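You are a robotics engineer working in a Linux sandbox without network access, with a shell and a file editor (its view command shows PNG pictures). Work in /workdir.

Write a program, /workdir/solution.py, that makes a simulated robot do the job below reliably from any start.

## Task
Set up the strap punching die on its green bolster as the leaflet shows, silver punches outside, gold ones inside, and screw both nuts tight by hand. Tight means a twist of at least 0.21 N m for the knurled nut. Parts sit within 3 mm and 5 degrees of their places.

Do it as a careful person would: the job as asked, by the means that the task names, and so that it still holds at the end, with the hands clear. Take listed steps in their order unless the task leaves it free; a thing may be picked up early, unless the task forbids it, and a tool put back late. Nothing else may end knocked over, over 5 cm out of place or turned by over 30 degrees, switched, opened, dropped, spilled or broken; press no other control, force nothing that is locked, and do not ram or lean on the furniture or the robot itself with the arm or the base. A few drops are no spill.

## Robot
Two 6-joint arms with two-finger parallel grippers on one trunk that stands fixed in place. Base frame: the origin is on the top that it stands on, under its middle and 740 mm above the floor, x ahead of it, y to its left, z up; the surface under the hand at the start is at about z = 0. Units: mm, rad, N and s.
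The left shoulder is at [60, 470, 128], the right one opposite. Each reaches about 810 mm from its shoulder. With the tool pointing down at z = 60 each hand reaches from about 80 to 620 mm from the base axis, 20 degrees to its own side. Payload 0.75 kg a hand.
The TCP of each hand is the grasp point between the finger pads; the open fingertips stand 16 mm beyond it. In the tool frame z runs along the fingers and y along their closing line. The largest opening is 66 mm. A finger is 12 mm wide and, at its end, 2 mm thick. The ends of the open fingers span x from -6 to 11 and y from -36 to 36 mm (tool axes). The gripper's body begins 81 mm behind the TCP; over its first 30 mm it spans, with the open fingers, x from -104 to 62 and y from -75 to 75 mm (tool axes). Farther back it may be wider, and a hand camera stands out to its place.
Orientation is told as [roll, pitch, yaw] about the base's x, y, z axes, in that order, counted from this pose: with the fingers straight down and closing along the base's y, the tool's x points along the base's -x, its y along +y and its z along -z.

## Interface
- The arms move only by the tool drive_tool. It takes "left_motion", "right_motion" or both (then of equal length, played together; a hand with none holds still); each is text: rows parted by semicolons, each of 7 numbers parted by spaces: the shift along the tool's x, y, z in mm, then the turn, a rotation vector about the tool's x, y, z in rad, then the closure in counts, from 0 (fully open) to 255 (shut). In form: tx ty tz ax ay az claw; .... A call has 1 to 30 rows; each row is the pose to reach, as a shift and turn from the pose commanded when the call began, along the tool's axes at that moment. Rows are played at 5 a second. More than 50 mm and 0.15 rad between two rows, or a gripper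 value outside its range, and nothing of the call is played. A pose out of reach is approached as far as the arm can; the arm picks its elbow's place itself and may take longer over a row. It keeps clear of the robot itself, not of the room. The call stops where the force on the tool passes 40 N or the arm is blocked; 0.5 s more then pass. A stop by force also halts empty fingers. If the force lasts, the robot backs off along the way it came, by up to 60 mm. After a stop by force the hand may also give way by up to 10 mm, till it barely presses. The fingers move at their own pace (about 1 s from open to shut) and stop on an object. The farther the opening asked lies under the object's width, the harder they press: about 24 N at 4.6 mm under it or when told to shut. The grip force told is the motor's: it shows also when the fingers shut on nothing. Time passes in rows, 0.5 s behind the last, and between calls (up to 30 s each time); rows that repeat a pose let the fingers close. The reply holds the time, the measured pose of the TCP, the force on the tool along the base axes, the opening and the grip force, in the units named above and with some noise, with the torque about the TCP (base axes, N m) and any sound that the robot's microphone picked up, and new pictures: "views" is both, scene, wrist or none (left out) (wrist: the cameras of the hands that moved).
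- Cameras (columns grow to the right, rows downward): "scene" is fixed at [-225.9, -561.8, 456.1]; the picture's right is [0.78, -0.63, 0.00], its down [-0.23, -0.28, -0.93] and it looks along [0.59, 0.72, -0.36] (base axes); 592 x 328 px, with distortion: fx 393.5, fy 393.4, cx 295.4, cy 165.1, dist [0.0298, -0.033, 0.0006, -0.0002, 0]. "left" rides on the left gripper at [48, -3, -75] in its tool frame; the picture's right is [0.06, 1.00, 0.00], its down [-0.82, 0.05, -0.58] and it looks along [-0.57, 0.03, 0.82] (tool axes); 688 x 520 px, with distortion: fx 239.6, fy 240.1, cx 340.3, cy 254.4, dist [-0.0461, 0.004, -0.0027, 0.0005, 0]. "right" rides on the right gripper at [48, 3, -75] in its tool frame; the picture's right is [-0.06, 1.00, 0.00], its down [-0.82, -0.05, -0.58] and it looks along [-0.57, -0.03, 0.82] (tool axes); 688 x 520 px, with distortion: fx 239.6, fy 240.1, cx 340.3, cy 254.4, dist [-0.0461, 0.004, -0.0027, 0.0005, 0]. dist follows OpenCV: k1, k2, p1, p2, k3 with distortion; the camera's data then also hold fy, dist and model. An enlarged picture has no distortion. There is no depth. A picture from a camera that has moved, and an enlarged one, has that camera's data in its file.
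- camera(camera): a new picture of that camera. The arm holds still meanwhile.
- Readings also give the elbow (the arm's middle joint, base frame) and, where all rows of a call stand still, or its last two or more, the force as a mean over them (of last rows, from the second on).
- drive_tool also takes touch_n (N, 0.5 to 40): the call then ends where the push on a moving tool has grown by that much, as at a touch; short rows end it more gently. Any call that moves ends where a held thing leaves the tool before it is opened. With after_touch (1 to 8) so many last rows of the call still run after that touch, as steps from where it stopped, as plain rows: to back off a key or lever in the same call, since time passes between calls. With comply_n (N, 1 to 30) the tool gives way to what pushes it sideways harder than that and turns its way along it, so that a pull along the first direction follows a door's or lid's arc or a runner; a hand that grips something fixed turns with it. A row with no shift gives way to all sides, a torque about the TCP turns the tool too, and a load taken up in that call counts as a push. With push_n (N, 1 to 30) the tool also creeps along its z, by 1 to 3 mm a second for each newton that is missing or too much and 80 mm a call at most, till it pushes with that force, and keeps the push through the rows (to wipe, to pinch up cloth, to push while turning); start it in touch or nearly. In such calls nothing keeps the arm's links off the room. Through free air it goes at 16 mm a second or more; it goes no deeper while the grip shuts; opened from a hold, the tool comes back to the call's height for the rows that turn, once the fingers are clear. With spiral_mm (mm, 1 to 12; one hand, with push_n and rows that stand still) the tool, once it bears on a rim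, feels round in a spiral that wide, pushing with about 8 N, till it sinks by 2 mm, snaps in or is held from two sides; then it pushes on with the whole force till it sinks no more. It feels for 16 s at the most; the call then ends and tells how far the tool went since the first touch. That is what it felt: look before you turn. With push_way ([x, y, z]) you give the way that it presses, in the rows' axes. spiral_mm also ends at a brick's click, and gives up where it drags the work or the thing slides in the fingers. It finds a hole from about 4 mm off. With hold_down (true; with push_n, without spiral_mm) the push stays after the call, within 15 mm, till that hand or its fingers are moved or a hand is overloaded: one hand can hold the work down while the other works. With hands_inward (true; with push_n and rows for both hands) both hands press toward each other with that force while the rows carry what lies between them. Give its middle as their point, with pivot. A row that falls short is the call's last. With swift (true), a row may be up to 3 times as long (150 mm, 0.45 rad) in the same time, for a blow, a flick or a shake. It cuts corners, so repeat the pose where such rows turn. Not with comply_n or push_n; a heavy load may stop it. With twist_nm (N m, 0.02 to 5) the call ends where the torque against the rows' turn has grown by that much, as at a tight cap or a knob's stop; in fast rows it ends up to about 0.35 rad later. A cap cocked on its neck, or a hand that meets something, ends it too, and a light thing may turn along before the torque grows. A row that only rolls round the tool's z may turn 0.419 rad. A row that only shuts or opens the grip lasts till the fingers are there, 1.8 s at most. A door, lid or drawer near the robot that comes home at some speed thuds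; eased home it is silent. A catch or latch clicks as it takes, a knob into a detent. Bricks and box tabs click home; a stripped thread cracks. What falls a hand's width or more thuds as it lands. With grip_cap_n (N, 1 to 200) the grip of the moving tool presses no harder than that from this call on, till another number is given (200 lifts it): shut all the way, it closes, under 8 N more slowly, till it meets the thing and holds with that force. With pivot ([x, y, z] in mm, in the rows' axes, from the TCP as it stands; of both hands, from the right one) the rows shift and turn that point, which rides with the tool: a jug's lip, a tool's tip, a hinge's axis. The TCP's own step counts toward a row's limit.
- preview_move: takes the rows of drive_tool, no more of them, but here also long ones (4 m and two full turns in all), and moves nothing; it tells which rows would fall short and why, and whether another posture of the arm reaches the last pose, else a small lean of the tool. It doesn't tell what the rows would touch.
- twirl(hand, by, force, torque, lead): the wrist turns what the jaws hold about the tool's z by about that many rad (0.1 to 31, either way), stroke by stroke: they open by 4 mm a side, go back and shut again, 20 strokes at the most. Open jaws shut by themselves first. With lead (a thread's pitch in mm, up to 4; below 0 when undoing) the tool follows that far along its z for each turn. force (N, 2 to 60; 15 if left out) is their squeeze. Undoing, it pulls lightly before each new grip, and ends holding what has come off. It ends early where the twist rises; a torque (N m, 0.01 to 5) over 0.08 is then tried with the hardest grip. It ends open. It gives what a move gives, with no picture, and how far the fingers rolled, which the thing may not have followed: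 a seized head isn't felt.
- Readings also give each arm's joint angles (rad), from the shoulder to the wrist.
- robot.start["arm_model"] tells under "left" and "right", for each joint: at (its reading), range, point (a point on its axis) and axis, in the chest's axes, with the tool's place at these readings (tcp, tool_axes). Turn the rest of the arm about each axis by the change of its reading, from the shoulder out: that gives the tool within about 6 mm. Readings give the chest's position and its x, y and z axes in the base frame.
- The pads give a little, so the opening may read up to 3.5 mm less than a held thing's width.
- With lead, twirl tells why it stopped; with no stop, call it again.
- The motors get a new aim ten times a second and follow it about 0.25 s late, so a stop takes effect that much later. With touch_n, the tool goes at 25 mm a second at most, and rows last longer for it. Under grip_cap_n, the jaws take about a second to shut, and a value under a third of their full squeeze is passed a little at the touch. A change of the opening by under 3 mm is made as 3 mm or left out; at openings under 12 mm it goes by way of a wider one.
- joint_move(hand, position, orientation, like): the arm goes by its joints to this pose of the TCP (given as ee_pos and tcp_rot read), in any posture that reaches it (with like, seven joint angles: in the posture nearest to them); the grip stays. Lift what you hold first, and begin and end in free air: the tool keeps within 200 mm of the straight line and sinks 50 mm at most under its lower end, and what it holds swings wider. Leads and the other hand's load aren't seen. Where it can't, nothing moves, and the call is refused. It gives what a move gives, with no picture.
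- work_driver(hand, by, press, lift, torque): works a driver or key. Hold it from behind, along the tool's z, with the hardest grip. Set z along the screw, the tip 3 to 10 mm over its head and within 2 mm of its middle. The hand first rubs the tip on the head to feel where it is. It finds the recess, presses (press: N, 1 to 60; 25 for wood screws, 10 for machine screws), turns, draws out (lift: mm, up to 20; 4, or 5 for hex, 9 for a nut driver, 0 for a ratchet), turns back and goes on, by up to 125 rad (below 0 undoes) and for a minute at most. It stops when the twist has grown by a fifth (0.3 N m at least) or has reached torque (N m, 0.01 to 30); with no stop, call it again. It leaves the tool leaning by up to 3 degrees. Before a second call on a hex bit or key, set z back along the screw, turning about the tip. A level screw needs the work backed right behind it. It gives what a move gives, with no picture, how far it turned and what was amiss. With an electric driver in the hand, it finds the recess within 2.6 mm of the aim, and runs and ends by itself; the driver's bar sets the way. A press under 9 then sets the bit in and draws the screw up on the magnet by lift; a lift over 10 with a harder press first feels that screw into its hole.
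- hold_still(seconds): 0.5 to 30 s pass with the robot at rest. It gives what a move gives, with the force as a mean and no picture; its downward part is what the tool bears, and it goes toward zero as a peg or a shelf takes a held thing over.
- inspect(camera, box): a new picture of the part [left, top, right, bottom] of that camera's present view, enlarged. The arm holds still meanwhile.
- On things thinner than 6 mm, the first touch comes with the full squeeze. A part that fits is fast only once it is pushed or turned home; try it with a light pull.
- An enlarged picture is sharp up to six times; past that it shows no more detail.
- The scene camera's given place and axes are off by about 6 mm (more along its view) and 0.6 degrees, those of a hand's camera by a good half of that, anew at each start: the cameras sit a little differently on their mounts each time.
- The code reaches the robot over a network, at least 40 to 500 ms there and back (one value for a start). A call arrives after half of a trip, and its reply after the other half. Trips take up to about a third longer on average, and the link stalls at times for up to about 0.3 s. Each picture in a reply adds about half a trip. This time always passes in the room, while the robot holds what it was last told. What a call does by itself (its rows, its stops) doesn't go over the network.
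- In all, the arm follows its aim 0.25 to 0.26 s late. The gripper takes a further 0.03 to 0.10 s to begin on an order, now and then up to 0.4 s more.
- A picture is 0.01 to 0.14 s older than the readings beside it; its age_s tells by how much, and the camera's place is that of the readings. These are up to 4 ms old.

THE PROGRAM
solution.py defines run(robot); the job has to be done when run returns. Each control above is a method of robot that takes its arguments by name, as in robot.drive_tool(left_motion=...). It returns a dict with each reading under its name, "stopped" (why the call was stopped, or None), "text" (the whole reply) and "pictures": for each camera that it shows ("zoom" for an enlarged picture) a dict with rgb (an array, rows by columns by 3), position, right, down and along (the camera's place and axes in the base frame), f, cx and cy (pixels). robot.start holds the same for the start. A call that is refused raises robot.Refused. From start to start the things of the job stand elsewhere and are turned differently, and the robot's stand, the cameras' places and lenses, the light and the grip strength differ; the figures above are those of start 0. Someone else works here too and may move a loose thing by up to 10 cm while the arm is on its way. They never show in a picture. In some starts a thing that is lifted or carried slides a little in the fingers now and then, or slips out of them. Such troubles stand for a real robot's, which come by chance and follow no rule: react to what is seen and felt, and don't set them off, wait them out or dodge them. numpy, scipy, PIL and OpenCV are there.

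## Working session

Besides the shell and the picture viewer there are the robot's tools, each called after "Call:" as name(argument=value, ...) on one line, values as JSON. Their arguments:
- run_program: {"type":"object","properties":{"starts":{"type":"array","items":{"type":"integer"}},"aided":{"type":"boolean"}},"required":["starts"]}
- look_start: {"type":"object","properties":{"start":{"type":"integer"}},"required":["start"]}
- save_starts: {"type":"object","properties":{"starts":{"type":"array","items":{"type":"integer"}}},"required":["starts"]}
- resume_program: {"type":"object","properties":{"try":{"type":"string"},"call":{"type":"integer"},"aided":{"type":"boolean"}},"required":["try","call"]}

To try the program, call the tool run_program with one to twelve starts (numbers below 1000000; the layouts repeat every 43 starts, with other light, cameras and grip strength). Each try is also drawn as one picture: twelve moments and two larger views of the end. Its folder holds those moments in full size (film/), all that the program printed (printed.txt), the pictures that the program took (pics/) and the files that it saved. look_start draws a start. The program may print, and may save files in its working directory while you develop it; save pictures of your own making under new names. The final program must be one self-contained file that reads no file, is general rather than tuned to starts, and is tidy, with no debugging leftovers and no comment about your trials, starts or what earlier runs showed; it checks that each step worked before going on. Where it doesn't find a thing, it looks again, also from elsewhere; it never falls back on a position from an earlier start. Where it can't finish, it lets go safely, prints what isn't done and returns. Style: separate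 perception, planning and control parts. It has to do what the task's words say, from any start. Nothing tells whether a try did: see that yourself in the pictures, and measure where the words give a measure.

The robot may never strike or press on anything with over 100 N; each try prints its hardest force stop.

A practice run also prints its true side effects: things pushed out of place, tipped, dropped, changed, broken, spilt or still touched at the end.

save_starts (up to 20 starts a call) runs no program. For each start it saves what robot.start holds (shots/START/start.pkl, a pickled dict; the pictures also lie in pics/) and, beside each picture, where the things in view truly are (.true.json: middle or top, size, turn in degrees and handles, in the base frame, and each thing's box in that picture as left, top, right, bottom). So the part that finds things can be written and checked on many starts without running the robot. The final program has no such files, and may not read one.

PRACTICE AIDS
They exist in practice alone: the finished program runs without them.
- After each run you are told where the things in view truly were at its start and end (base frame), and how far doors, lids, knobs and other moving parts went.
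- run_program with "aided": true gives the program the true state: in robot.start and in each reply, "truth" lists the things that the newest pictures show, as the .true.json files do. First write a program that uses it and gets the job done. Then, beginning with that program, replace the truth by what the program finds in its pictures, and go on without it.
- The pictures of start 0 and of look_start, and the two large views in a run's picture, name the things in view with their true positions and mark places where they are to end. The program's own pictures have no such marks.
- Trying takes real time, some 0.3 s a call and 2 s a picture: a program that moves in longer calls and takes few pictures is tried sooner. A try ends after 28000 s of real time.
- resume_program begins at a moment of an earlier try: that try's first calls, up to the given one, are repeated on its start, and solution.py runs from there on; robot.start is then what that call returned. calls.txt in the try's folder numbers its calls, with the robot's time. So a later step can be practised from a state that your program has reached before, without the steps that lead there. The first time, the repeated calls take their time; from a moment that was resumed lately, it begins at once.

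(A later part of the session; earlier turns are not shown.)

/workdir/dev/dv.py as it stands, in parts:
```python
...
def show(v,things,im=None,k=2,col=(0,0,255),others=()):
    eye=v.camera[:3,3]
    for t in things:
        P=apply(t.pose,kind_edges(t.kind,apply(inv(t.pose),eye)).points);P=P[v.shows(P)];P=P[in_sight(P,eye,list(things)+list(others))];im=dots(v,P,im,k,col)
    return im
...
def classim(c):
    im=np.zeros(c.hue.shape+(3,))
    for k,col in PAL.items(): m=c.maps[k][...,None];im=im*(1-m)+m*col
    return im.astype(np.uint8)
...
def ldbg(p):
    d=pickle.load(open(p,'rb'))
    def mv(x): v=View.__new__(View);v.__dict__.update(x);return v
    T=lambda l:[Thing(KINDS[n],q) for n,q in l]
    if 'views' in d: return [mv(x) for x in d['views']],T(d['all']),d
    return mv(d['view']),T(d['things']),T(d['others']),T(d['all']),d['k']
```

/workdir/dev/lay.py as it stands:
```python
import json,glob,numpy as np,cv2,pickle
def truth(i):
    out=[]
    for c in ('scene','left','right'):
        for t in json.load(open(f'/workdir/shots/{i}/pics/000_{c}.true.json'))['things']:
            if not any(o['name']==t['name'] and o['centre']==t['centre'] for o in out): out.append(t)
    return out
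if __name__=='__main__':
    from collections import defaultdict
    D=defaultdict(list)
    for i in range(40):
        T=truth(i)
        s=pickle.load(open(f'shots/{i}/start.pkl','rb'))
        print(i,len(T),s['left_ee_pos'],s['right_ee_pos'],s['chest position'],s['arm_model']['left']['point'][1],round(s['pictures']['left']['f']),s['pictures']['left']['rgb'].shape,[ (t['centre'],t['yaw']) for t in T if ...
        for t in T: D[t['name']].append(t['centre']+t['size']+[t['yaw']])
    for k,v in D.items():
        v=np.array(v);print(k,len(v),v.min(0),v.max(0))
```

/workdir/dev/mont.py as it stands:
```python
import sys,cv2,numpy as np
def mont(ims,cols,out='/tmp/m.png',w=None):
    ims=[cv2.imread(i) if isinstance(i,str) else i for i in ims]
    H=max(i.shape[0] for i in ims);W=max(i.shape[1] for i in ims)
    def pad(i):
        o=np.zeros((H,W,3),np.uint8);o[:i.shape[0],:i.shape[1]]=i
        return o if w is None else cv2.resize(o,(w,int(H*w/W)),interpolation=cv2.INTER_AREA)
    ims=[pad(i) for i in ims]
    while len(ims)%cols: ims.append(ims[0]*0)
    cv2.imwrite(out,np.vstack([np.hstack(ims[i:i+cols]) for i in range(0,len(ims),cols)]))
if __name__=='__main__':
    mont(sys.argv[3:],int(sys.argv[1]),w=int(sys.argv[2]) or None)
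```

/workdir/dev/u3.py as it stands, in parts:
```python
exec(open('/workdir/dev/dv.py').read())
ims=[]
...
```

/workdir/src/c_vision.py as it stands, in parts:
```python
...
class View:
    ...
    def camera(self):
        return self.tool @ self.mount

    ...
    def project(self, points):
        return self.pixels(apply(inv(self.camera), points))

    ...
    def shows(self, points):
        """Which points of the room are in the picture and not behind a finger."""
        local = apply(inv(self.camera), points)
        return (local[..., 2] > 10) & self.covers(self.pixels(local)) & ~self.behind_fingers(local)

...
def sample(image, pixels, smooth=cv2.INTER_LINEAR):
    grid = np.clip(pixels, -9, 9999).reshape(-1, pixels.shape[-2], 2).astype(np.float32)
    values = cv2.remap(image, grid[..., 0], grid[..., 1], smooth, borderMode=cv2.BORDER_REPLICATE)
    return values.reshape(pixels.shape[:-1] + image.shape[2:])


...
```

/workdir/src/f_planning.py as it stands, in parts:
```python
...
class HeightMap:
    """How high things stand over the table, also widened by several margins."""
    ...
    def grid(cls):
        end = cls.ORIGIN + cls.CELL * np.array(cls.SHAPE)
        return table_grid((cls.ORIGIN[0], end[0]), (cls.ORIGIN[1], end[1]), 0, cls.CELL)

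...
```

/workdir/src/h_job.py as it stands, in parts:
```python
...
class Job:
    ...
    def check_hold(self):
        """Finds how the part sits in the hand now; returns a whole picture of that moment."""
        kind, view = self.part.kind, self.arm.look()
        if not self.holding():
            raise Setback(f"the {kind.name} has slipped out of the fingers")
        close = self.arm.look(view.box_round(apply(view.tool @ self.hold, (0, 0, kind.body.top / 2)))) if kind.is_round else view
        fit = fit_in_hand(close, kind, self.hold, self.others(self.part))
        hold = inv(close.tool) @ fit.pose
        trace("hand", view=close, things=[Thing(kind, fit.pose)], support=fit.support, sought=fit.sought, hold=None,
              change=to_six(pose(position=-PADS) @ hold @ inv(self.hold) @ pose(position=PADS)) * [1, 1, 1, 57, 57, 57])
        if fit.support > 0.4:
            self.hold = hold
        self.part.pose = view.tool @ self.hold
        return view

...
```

```bash
cd /workdir/runs/010_start2; grep -vE ' (seat|hand|line) ' trace.txt | cut -c1-260 | sed 's/np.float64//g'
```

```text
1 c284 t0 plan kind=silver punch y=-48.00 cost=0.08 to=[315.68  -6.78  30.  ] drag=False how=('right', 0)
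2 c286 t669 pick support=0.67 moved=[-0.19  0.23  0.  ]
3 c289 t675 pick support=0.62 moved=[0.26 0.31 0.  ]
4 c290 t677 down miss=[0.24 0.11 0.02]
5 c291 t677 pick support=0.82 moved=[ 0.08 -0.06  0.  ]
6 c292 t680 grip opening=12.50 miss=[-0.25 -0.36 -1.66]
19 c309 t708 dip depth=3.23 force=[-4.5, -8.8, -2.0]
20 c310 t711 home miss=[0.11 0.23 6.69] force=[1.6, 3.9, 3.8]
22 c314 t716 check support=0.62 off=[ 0.03  0.49  2.25 -0.34  0.1  -0.05]
23 c315 t716 close support=0.94 off=[-0.02  1.4   0.24 -0.17  0.17 -0.05]
24 c315 t716 plan kind=silver punch y=48.00 cost=2.51 to=[315.66  89.22  30.  ] drag=False how=('right', 24)
25 c317 t720 pick support=0.84 moved=[-0.61 -0.93  0.  ]
26 c322 t734 pick support=0.97 moved=[0.03 0.26 0.  ]
27 c323 t736 down miss=[-0.41  0.12 -0.14]
28 c324 t736 pick support=0.88 moved=[0.43 0.43 0.  ]
29 c325 t739 grip opening=12.50 miss=[-0.8   0.02 -1.25]
39 c339 t762 dip depth=2.69 force=[0.2, 0.1, 3.4]
40 c340 t764 home miss=[0.02 0.61 7.64] force=[2.5, 5.0, 3.2]
42 c344 t770 check support=0.88 off=[-0.04 -0.4   0.94 -0.17 -0.13  0.02]
43 c345 t770 close support=0.96 off=[-0.49  0.17  0.28 -0.17  0.14  0.02]
44 c345 t770 plan kind=die spring y=88.00 cost=0.59 to=[315.65 129.22  50.  ] drag=False how=('left', 0)
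45 c350 t786 pick support=0.98 moved=[ 0.39 -0.34  0.  ]
46 c354 t796 pick support=0.99 moved=[-0.03  0.39  0.  ]
47 c355 t798 down miss=[-0.04  0.27  0.38]
48 c356 t798 pick support=0.97 moved=[ 0.   -0.22  0.  ]
49 c357 t801 grip opening=23.80 miss=[ 0.16  1.08 -0.82]
56 c369 t820 dip depth=5.33 force=[-1.6, 2.4, 1.4]
57 c370 t825 home miss=[ 0.34 -0.08  2.71] force=[4.6, -5.9, 10.7]
59 c374 t831 check support=0.93 off=[-0.08 -0.55 -1.   -0.17  0.1  -0.02]
60 c375 t831 close support=0.88 off=[ 0.14 -0.42 -0.93  0.02  0.11 -0.02]
61 c375 t831 plan kind=die spring y=-88.00 cost=1.96 to=[315.69 -46.78  50.  ] drag=False how=('left', 12)
62 c377 t835 pick support=0.94 moved=[ 0.21 -1.47  0.  ]
63 c382 t849 pick support=0.91 moved=[0.2 0.2 0. ]
64 c383 t851 down miss=[-0.18  1.18 -0.1 ]
65 c384 t851 pick support=0.90 moved=[ 0.1  -0.19  0.  ]
66 c385 t853 grip opening=22.30 miss=[-0.48  1.58 -2.  ]
76 c399 t876 dip depth=5.72 force=[-8.6, 15.3, -5.1]
77 c400 t880 home miss=[0.23 0.01 3.84] force=[-1.8, 4.2, 2.2]
79 c404 t886 check support=0.94 off=[ 0.29 -0.61 -1.22 -0.1   0.23  0.04]
80 c405 t886 close support=0.84 off=[ 0.64 -0.3  -0.71  0.14  0.11  0.03]
81 c405 t886 plan kind=striker bar y=0 cost=1.47 to=[315.67  41.22  90.  ] drag=False how=('right', 12)
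82 c410 t903 pick support=0.88 moved=[ 1.26 -0.34  0.  ]
83 c413 t909 pick support=0.95 moved=[0.33 1.   0.  ]
84 c414 t911 down miss=[-0.13  0.53  1.6 ]
85 c415 t911 pick support=0.84 moved=[-0.24  0.91  0.  ]
86 c416 t914 grip opening=29.60 miss=[-0.52  0.35  0.81]
88 c419 t918 setback what=the right arm was stopped: stopped in row 1 (right hand): the held thing left the tool; the commanded pose is now the measured one
89 c440 t960 found kind=punch stand scores=[(1.0, 299, -179), (0.38, 560, -609), (0.33, 240, -574)]
90 c440 t960 slot gold=0.0 worth=[0.38 0.35 1.35] at=[ 267.89 -219.8    30.  ]
91 c440 t960 slot gold=0.0 worth=[0.33 0.33 1.33] at=[ 274.28 -176.27   30.  ]
92 c440 t960 slot gold=0.0 worth=[0.35 0.37 1.37] at=[ 280.67 -132.73   30.  ]
93 c440 t960 slot gold=0.0 worth=[0.18 0.19 1.19] at=[ 317.36 -227.06   30.  ]
94 c440 t960 slot gold=0.0 worth=[0.26 0.28 1.28] at=[ 323.75 -183.53   30.  ]
95 c440 t960 slot gold=0.0 worth=[0.26 0.22 1.22] at=[ 330.14 -139.99   30.  ]
96 c440 t960 found kind=guide plate scores=[]
97 c440 t960 found kind=cutting pad scores=[]
98 c440 t960 found kind=striker bar scores=[(0.81, 431, -123), (0.45, 607, -540), (0.26, 290, -580)]
99 c440 t960 found kind=die spring scores=[]
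100 c440 t960 found kind=spacer bush scores=[]
101 c440 t960 found kind=knurled nut scores=[(0.87, 294, -305), (0.37, 559, 225), (0.28, 58, -359), (0.28, 52, 362)]
102 c440 t960 survey 
103 c440 t960 plan kind=striker bar y=0 cost=1.46 to=[315.67  41.22  90.  ] drag=False how=('right', 12)
104 c444 t981 pick support=0.89 moved=[ 1.26 -0.43  0.  ]
105 c447 t987 pick support=0.93 moved=[0.39 0.6  0.  ]
106 c448 t989 down miss=[-1.18  1.05  0.07]
107 c449 t989 pick support=0.84 moved=[-0.2   1.28  0.  ]
108 c450 t991 grip opening=29.60 miss=[-0.84  1.3  -1.03]
115 c458 t1008 dip depth=0.55 force=[-3.4, -4.9, -1.8]
118 c460 t1010 dip depth=5.62 force=[-0.4, -1.1, -1.7]
119 c461 t1012 home miss=[-0.41  1.03  3.69] force=[8.9, 17.2, -1.5]
121 c465 t1017 check support=0.88 off=[ 0.07  0.09 -0.51  0.21  0.14 -0.11]
122 c465 t1017 plan kind=knurled nut y=-88.00 cost=0.55 to=[315.69 -46.78 100.  ] drag=False how=('right', 0)
123 c467 t1024 pick support=0.87 moved=[0.12 1.21 0.  ]
124 c472 t1037 pick support=0.90 moved=[ 0.04 -0.04  0.  ]
125 c473 t1040 down miss=[-0.28 -1.14 -1.04]
126 c474 t1040 pick support=0.87 moved=[0.29 0.6  0.  ]
127 c475 t1042 grip opening=29.00 miss=[ 0.37 -0.85 -1.85]
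134 c486 t1060 dip depth=2.41 force=[-1.1, -0.9, 4.4]
135 c487 t1124 twirl z=[315.32 -49.28 105.13] stopped=None text=, -0.04, -0.03]
right_grip_width: 66.1
right_finger_force: 0.0
right_joint angles: [1.049, 0.508, 0.0, 1.192, -0.075, 1.456, 3.051]
right_elbow: [159.2, -298.8, 361.0]
chest position: [-0.2, -0.1, 127.9]
chest axes: [[1.0, 0.0, 0.0], [0.0, 1.0, 0.0], [0.0, 0.0, 1.0]]
fingers rolled: 3.438
strokes: 5
136 c488 t1195 twirl z=[316.92 -50.64  94.26] stopped=None text=6, 0.16, -0.01]
right_grip_width: 66.1
right_finger_force: 0.1
right_joint angles: [1.038, 0.504, 0.0, 1.236, -0.061, 1.407, 3.053]
right_elbow: [159.9, -300.0, 362.0]
chest position: [-0.2, -0.1, 127.9]
chest axes: [[1.0, 0.0, 0.0], [0.0, 1.0, 0.0], [0.0, 0.0, 1.0]]
fingers rolled: 1.536
strokes: 3
137 c489 t1229 twirl z=[313.42 -50.28  92.53] stopped=the arm has no room for the strokes text=inger_force: 28.8
right_joint angles: [1.045, 0.504, 0.0, 1.241, -0.063, 1.405, 2.995]
right_elbow: [159.2, -299.9, 361.9]
chest position: [-0.2, -0.1, 127.9]
chest axes: [[1.0, 0.0, 0.0], [0.0, 1.0, 0.0], [0.0, 0.0, 1.0]]
fingers rolled: 0.035
strokes: 3
stopped: the arm has no room for the strokes
139 c494 t1236 check support=0.92 off=[-1.89 -0.73  4.68 -3.37  1.58 -0.2 ]
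140 c495 t1236 close support=0.69 off=[-0.86  0.28  6.19 -0.97 -0.46 -0.17]
141 c495 t1236 plan kind=knurled nut y=88.00 cost=8.01 to=[170.  15.   0.] drag=False how=('left', 24)
142 c500 t1252 pick support=0.28 moved=[1.71 0.61 0.  ]
143 c500 t1252 setback what=the knurled nut is not where it was
144 c520 t1291 found kind=punch stand scores=[(1.0, 299, -179), (0.38, 555, -613), (0.31, 241, -574)]
145 c520 t1291 slot gold=0.0 worth=[0.28 0.34 1.34] at=[ 268.08 -219.81   30.  ]
146 c520 t1291 slot gold=0.0 worth=[0.39 0.36 1.36] at=[ 274.48 -176.28   30.  ]
147 c520 t1291 slot gold=0.0 worth=[0.35 0.36 1.36] at=[ 280.89 -132.74   30.  ]
148 c520 t1291 slot gold=0.0 worth=[0.15 0.18 1.18] at=[ 317.55 -227.09   30.  ]
149 c520 t1291 slot gold=0.0 worth=[0.23 0.29 1.29] at=[ 323.95 -183.55   30.  ]
150 c520 t1291 slot gold=0.0 worth=[0.26 0.26 1.26] at=[ 330.36 -140.02   30.  ]
151 c520 t1291 found kind=guide plate scores=[]
152 c520 t1291 found kind=cutting pad scores=[]
153 c520 t1291 found kind=striker bar scores=[]
154 c520 t1291 found kind=die spring scores=[]
155 c520 t1291 found kind=spacer bush scores=[]
156 c520 t1291 found kind=knurled nut scores=[(0.38, 600, 196), (0.33, 543, 277), (0.32, 58, -361)]
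157 c520 t1291 survey 
158 c520 t1291 plan kind=knurled nut y=88.00 cost=31.75 to=[170. -30.   0.] drag=False how=('left', 35)
159 c524 t1309 pick support=0.47 moved=[-7.16 -1.38  0.  ]
160 c524 t1309 setback what=the knurled nut is not where it was
161 c544 t1349 found kind=punch stand scores=[(1.0, 298, -179), (0.35, 565, -613), (0.31, 240, -574)]
162 c544 t1349 slot gold=0.0 worth=[0.33 0.29 1.29] at=[ 267.79 -219.58   30.  ]
163 c544 t1349 slot gold=0.0 worth=[0.35 0.3  1.3 ] at=[ 274.17 -176.04   30.  ]
164 c544 t1349 slot gold=0.0 worth=[0.37 0.38 1.38] at=[ 280.55 -132.51   30.  ]
165 c544 t1349 slot gold=0.0 worth=[0.17 0.19 1.19] at=[ 317.26 -226.83   30.  ]
166 c544 t1349 slot gold=0.0 worth=[0.22 0.26 1.26] at=[ 323.64 -183.3    30.  ]
167 c544 t1349 slot gold=0.0 worth=[0.28 0.26 1.26] at=[ 330.02 -139.76   30.  ]
168 c544 t1349 found kind=guide plate scores=[]
169 c544 t1349 found kind=cutting pad scores=[]
170 c544 t1349 found kind=striker bar scores=[]
171 c544 t1349 found kind=die spring scores=[]
172 c544 t1349 found kind=spacer bush scores=[]
173 c544 t1349 found kind=knurled nut scores=[(0.24, 66, -96), (0.24, 57, -360), (0.2, 56, 363)]
174 c544 t1349 survey 
175 c544 t1349 setback what=no knurled nut was found
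```

```bash
cd /workdir/runs/010_start2; awk '/^== (486|487|488|489|419) /{p=1} /^== (490|420) /{p=0} p' replies.txt | grep -vE '^(left_|chest|right_elbow)' | cut -c1-300; grep -E "hand " trace.txt | cut -d' ' -f1,2,5- | sed 's/hold=None//' | awk 'NR%2==0' | cut -c1-110
```

```text
== 419 drive_tool {'right_motion': '..', 'views': 'none'}
clock: 918.2
right_ee_pos: [438.1, -120.6, 51.4]
right_tcp_rot: [-0.017, -0.143, 1.74]
right_force: [2.0, 2.3, 1.9]
right_wrist_torque: [-0.22, 0.14, 0.04]
right_grip_width: 0.0
right_finger_force: 23.1
right_joint angles: [0.702, 0.576, 0.0, 1.328, 0.124, 1.152, -1.084]
right joints allow a turn about the tool's z of: [4.014, -1.92]
stopped in row 1 (right hand): the held thing left the tool; the commanded pose is now the measured one
== 486 inspect {'camera': 'right', 'box': [225, 141, 454, 314]}
2.94 times; it has an f, cx and cy of its own
== 487 twirl {'hand': 'right', 'by': 31, 'force': 15, 'torque': 0.3, 'lead': 1.25}
clock: 1124.5
right_ee_pos: [318.7, -50.4, 123.6]
right_tcp_rot: [0.072, -0.021, -1.995]
right_force: [-2.8, -3.6, -1.4]
right_mean force: [-2.19, -3.75, -1.05]
right_wrist_torque: [0.21, -0.04, -0.03]
right_grip_width: 66.1
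right_finger_force: 0.0
right_joint angles: [1.049, 0.508, 0.0, 1.192, -0.075, 1.456, 3.051]
fingers rolled: 3.438
strokes: 5
== 488 twirl {'hand': 'right', 'by': 31, 'force': 15, 'torque': 0.3, 'lead': 1.25}
clock: 1195.0
right_ee_pos: [320.3, -52.1, 112.5]
right_tcp_rot: [0.059, -0.009, -2.006]
right_force: [1.2, 0.9, 1.7]
right_mean force: [0.59, 1.25, 2.03]
right_wrist_torque: [-0.06, 0.16, -0.01]
right_grip_width: 66.1
right_finger_force: 0.1
right_joint angles: [1.038, 0.504, 0.0, 1.236, -0.061, 1.407, 3.053]
fingers rolled: 1.536
strokes: 3
== 489 twirl {'hand': 'right', 'by': 31, 'force': 15, 'torque': 0.3, 'lead': 1.25}
clock: 1229.1
right_ee_pos: [316.8, -51.6, 110.8]
right_tcp_rot: [0.059, -0.017, -1.941]
right_force: [-0.6, 0.7, 1.9]
right_wrist_torque: [-0.09, -0.11, 0.43]
right_grip_width: 36.0
right_finger_force: 28.8
right_joint angles: [1.045, 0.504, 0.0, 1.241, -0.063, 1.405, 2.995]
fingers rolled: 0.035
strokes: 3
stopped: the arm has no room for the strokes
8 c300 support=0.83 sought=60  change=[ 0.35 -0.13  0.83 -0.02  0.22  0.  ]
14 c306 support=0.85 sought=61  change=[ 0.32 -0.46  0.31  0.01  0.04  0.  ]
30 c328 support=0.93 sought=74  change=[-0.09 -0.27 -1.52  0.12  0.53 -0.03]
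34 c336 support=0.90 sought=72  change=[ 0.03  0.41  0.15  0.01  0.02 -0.01]
50 c360 support=0.97 sought=68  change=[ 0.08 -0.03  0.26  0.31  0.21  0.  ]
54 c369 support=0.97 sought=68  change=[ 0.09  0.05  0.13 -0.05  0.09 -0.  ]
68 c393 support=0.93 sought=69  change=[-0.24  0.2   0.27  0.11 -0.01 -0.02]
74 c399 support=0.91 sought=70  change=[-0.1  -0.13  0.18 -0.05  0.06  0.01]
109 c452 support=1.00 sought=84  change=[ 0.04 -0.59 -1.13  0.02  0.27  0.12]
113 c458 support=1.00 sought=82  change=[0.3  0.01 0.02 0.06 0.28 0.04]
128 c478 support=0.75 sought=61  change=[-0.04 -0.59 -0.51 -0.36  0.12  0.06]
132 c486 support=0.80 sought=60  change=[-0.19  0.25  0.04  0.06  0.12 -0.02]
```

```bash
cd /workdir; cat > dev/sh.py <<'E'
# usage: sh.py rundir cols width crop(x0,y0,x1,y1|-) n1 n2 ...
exec(open('/workdir/dev/dv.py').read())
d,cols,w,crop=sys.argv[1:5];ims=[]
for n in sys.argv[5:]:
    v,ts,o,al,k=ldbg(glob.glob('runs/%s/dbg_%03d_*.pkl'%(d,int(n)))[0])
    im=show(v,ts,col=(255,0,255),others=[x for x in o if not any(x.kind is t.kind and norm(x.position-t.position)<12 for t in ts)])
    if crop!='-': a=[2*int(x) for x in crop.split(',')];im=im[a[1]:a[3],a[0]:a[2]]
    im=np.ascontiguousarray(im);cv2.putText(im,n,(5,25),0,.9,(0,255,255),2);ims.append(im)
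mont(ims,int(cols),w=int(w) or None)
E
python3 dev/sh.py 010_start2 3 640 - 87 128 132 133 140 142
```

```text
(no output)
```

View /tmp/m.png

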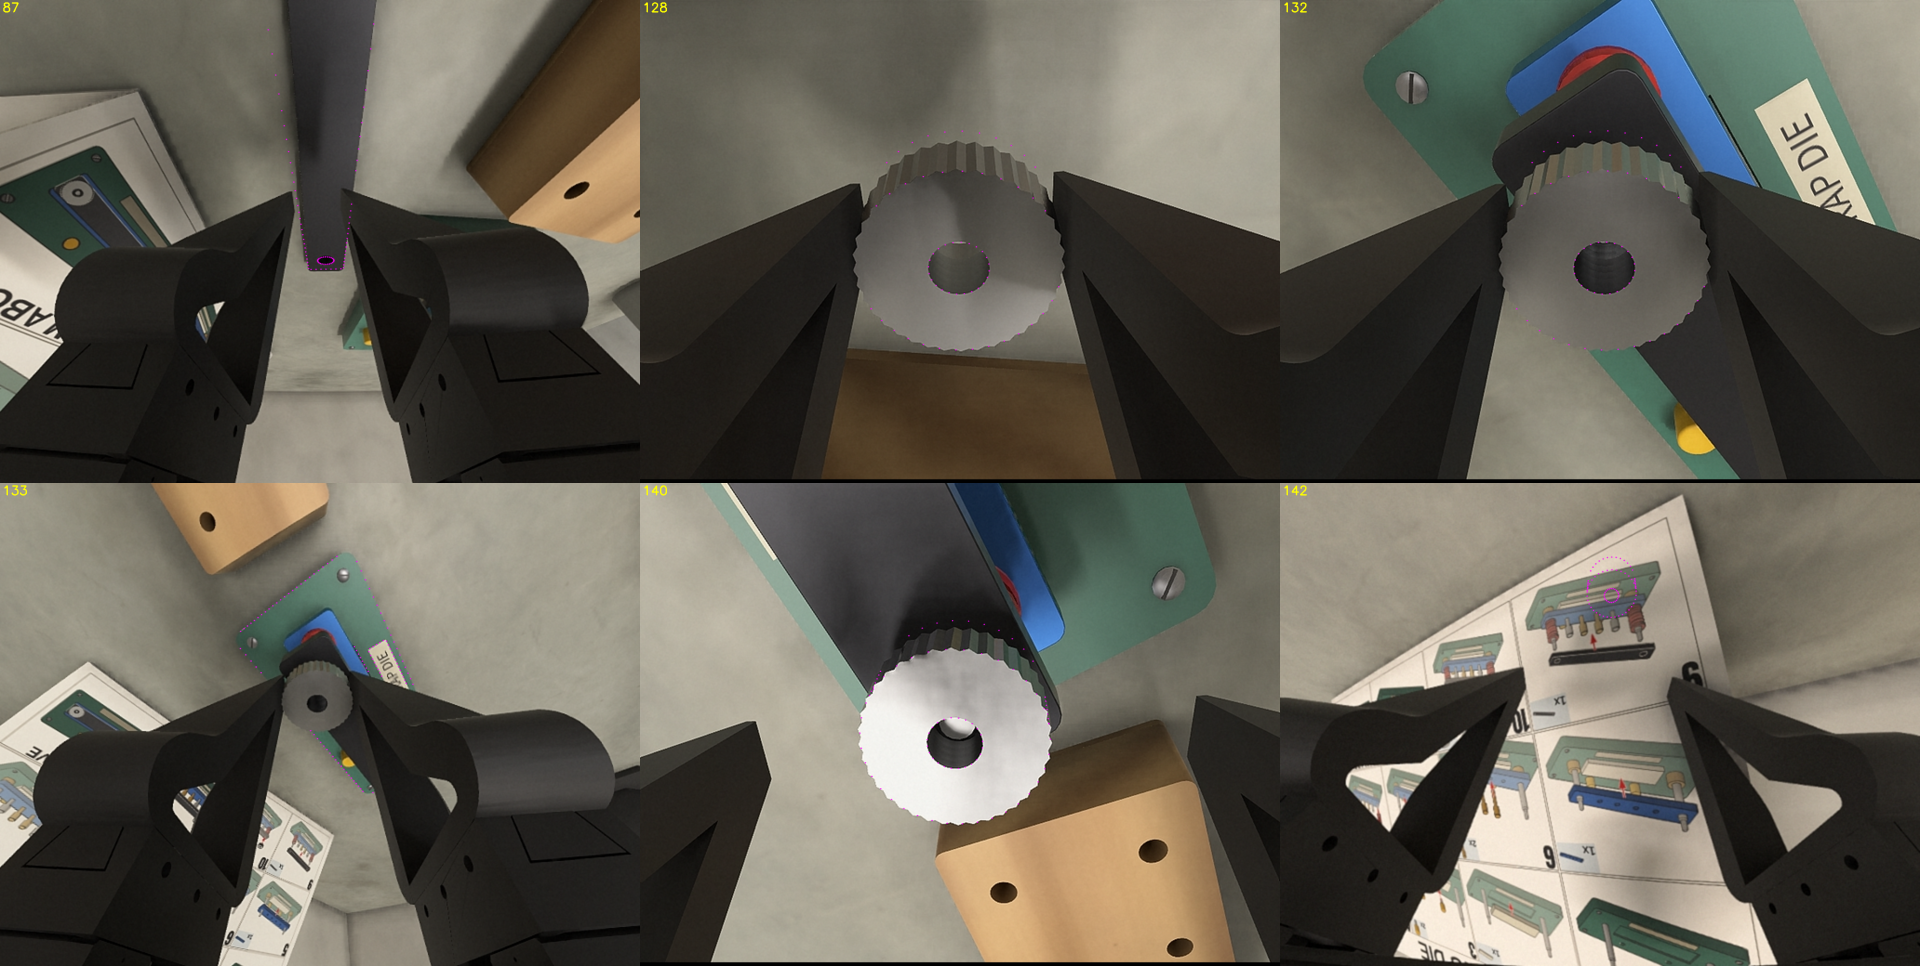

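```bash
cd /workdir; python3 - <<'E'
exec(open('/workdir/dev/dv.py').read())
from lay import truth
from collections import defaultdict
D=defaultdict(list)
for i in range(40):
    for t in truth(i): D[t['name']].append(t['centre']+t['size']+[t['yaw'],t.get('tilt',0)])
for k,v in D.items():
    v=np.array(v,float);print(k,len(v),v.min(0).round(),v.max(0).round())
print(sorted(set(tuple(np.round(x)) for x in np.array(D['leaflet'])[:,[0,2,3,4,5,7]].tolist()))[:12].__repr__().replace('np.float64',''))
vs,al,d=ldbg('runs/010_start2/dbg_102_survey.pkl')
g=HeightMap.grid();rgb=np.zeros(g.shape);W=np.zeros(g.shape[:2])
for v in vs:
    s=v.camera[:3,3]-g;w=v.shows(g)*(s[...,2]/norm(s,axis=-1))**6/np.sum(s**2,-1);rgb+=w[...,None]*sample(v.rgb,v.project(g));W+=w
rgb=(rgb/(W[...,None]+1e-15)).astype(np.uint8)[::-1,::-1,::-1]
b=cv2.applyColorMap(np.clip(d['bg']*2.5,0,255).astype(np.uint8)[::-1,::-1],cv2.COLORMAP_JET)
mont([rgb,b,vs[3].rgb[...,::-1],classim(vs[1].colours)],2)
E
```

```text
cutting pad 40 [  25. -137.    6.  130.   40.   12. -171.    0.] [510. 391.   6. 130.  40.  12. 177.   0.]
guide plate 40 [ 142.  -42.    6.  208.   40.   12. -177.    0.] [507. 412.   6. 208.  40.  12. 156.   0.]
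striker bar 39 [ 151. -333.    5.  208.   30.   10. -149.    0.] [481. 142.   5. 208.  30.  10. 113.   0.]
wide hole punch 80 [ 222. -425.   34.   14.   14.   57. -126.    0.] [470.  46.  34.  14.  14.  57. -50.   0.]
fine hole punch 80 [ 205. -391.   34.   14.   14.   57. -126.    0.] [466.  36.  34.  14.  14.  57. -50.   0.]
gauge peg 80 [ 214. -434.   45.   16.   16.   30. -126.    0.] [463.  -7.  45.  16.  16.  30. -50.   0.]
spacer bush 77 [  64. -141.    8.   24.   24.   16. -173.    0.] [551. 541.   8.  24.  24.  16. 179.   0.]
die spring 80 [  78. -146.   20.   25.   25.   40. -174.    0.] [513. 432.  20.  25.  25.  40. 173.   0.]
knurled nut 74 [  47. -415.    8.   30.   30.   15. -178.    0.] [310.  51.   8.  30.  30.  15. 172.   0.]
punch stand 38 [ 267. -386.   22.  132.   84.   44. -126.    0.] [ 441. -109.   22.  132.   84.   44.  -50.    0.]
slotted loop 8 [ 260. -520.   24.   66.   29.   12.   -2.    0.] [ 350. -340.   24.   66.   29.   12.    1.    0.]
leaflet 4 [606. -97. 133. 420. 193. 265. -94.   0.] [621.  33. 133. 420. 193. 265. -89.   0.]
[((606.0), (133.0), (420.0), (193.0), (265.0), (0.0)), ((612.0), (133.0), (420.0), (193.0), (265.0), (0.0)), ((615.0), (133.0), (420.0), (193.0), (265.0), (0.0)), ((621.0), (133.0), (420.0), (193.0), (265.0), (0.0))]
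```

View /tmp/m.png

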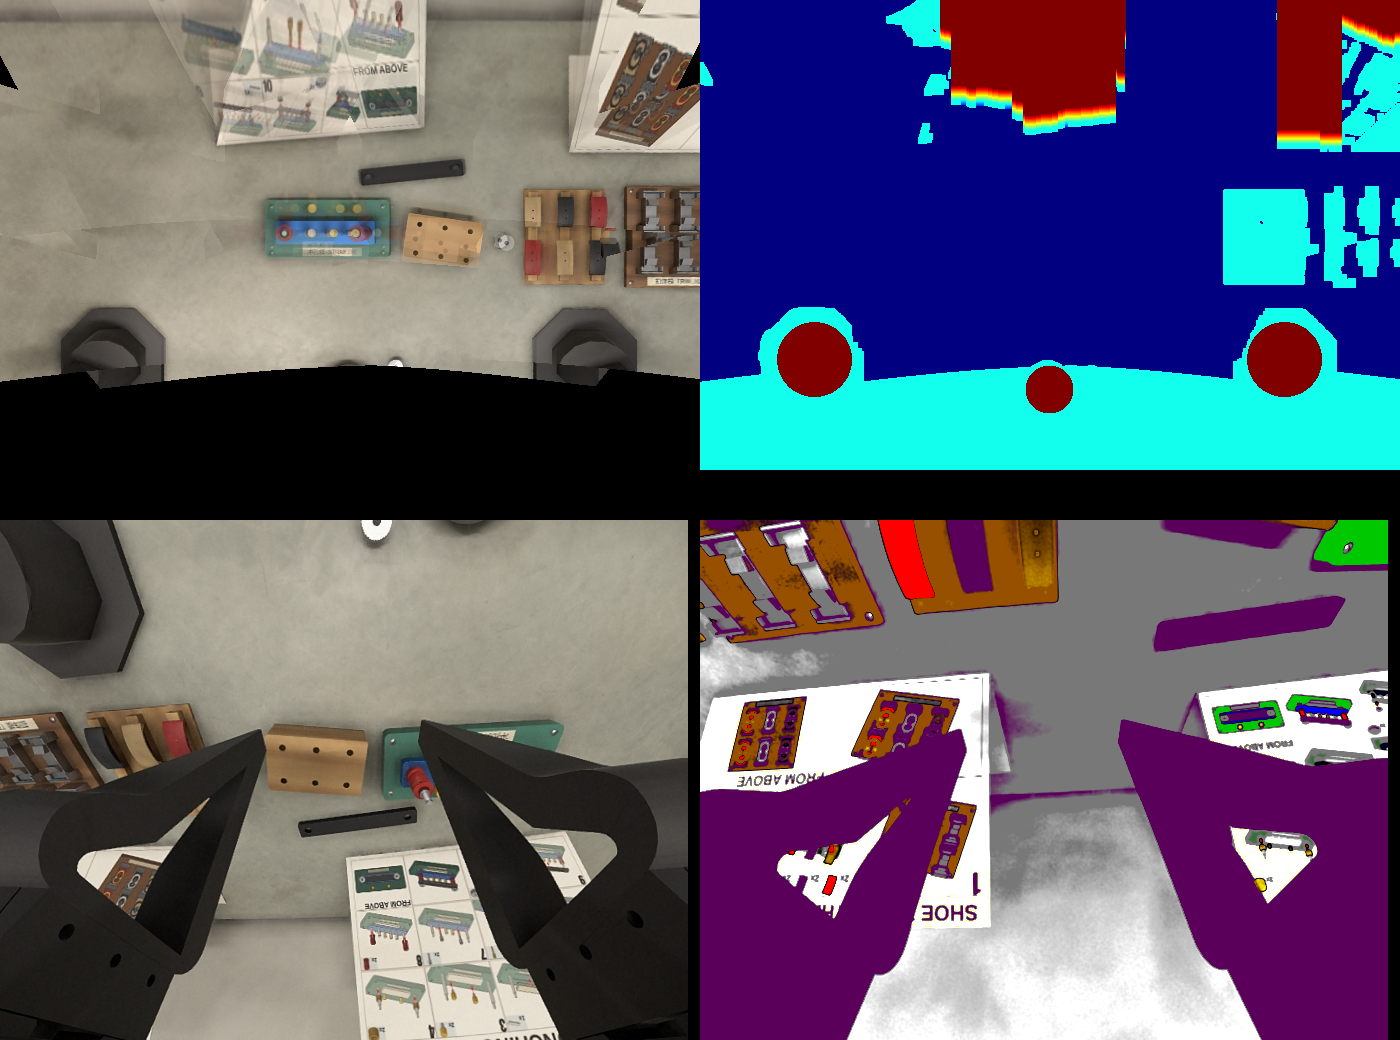

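```bash
cd /workdir; python3 - <<'E'
exec(open('/workdir/dev/dv.py').read())
vs,al,d=ldbg('runs/010_start2/dbg_102_survey.pkl')
ims=[]
for i in (4,5,7): ims+=[vs[i].rgb[...,::-1]]
for i in (4,5,7): ims+=[classim(vs[i].colours)]
mont(ims,3,w=560)
E
```

```text
(no output)
```

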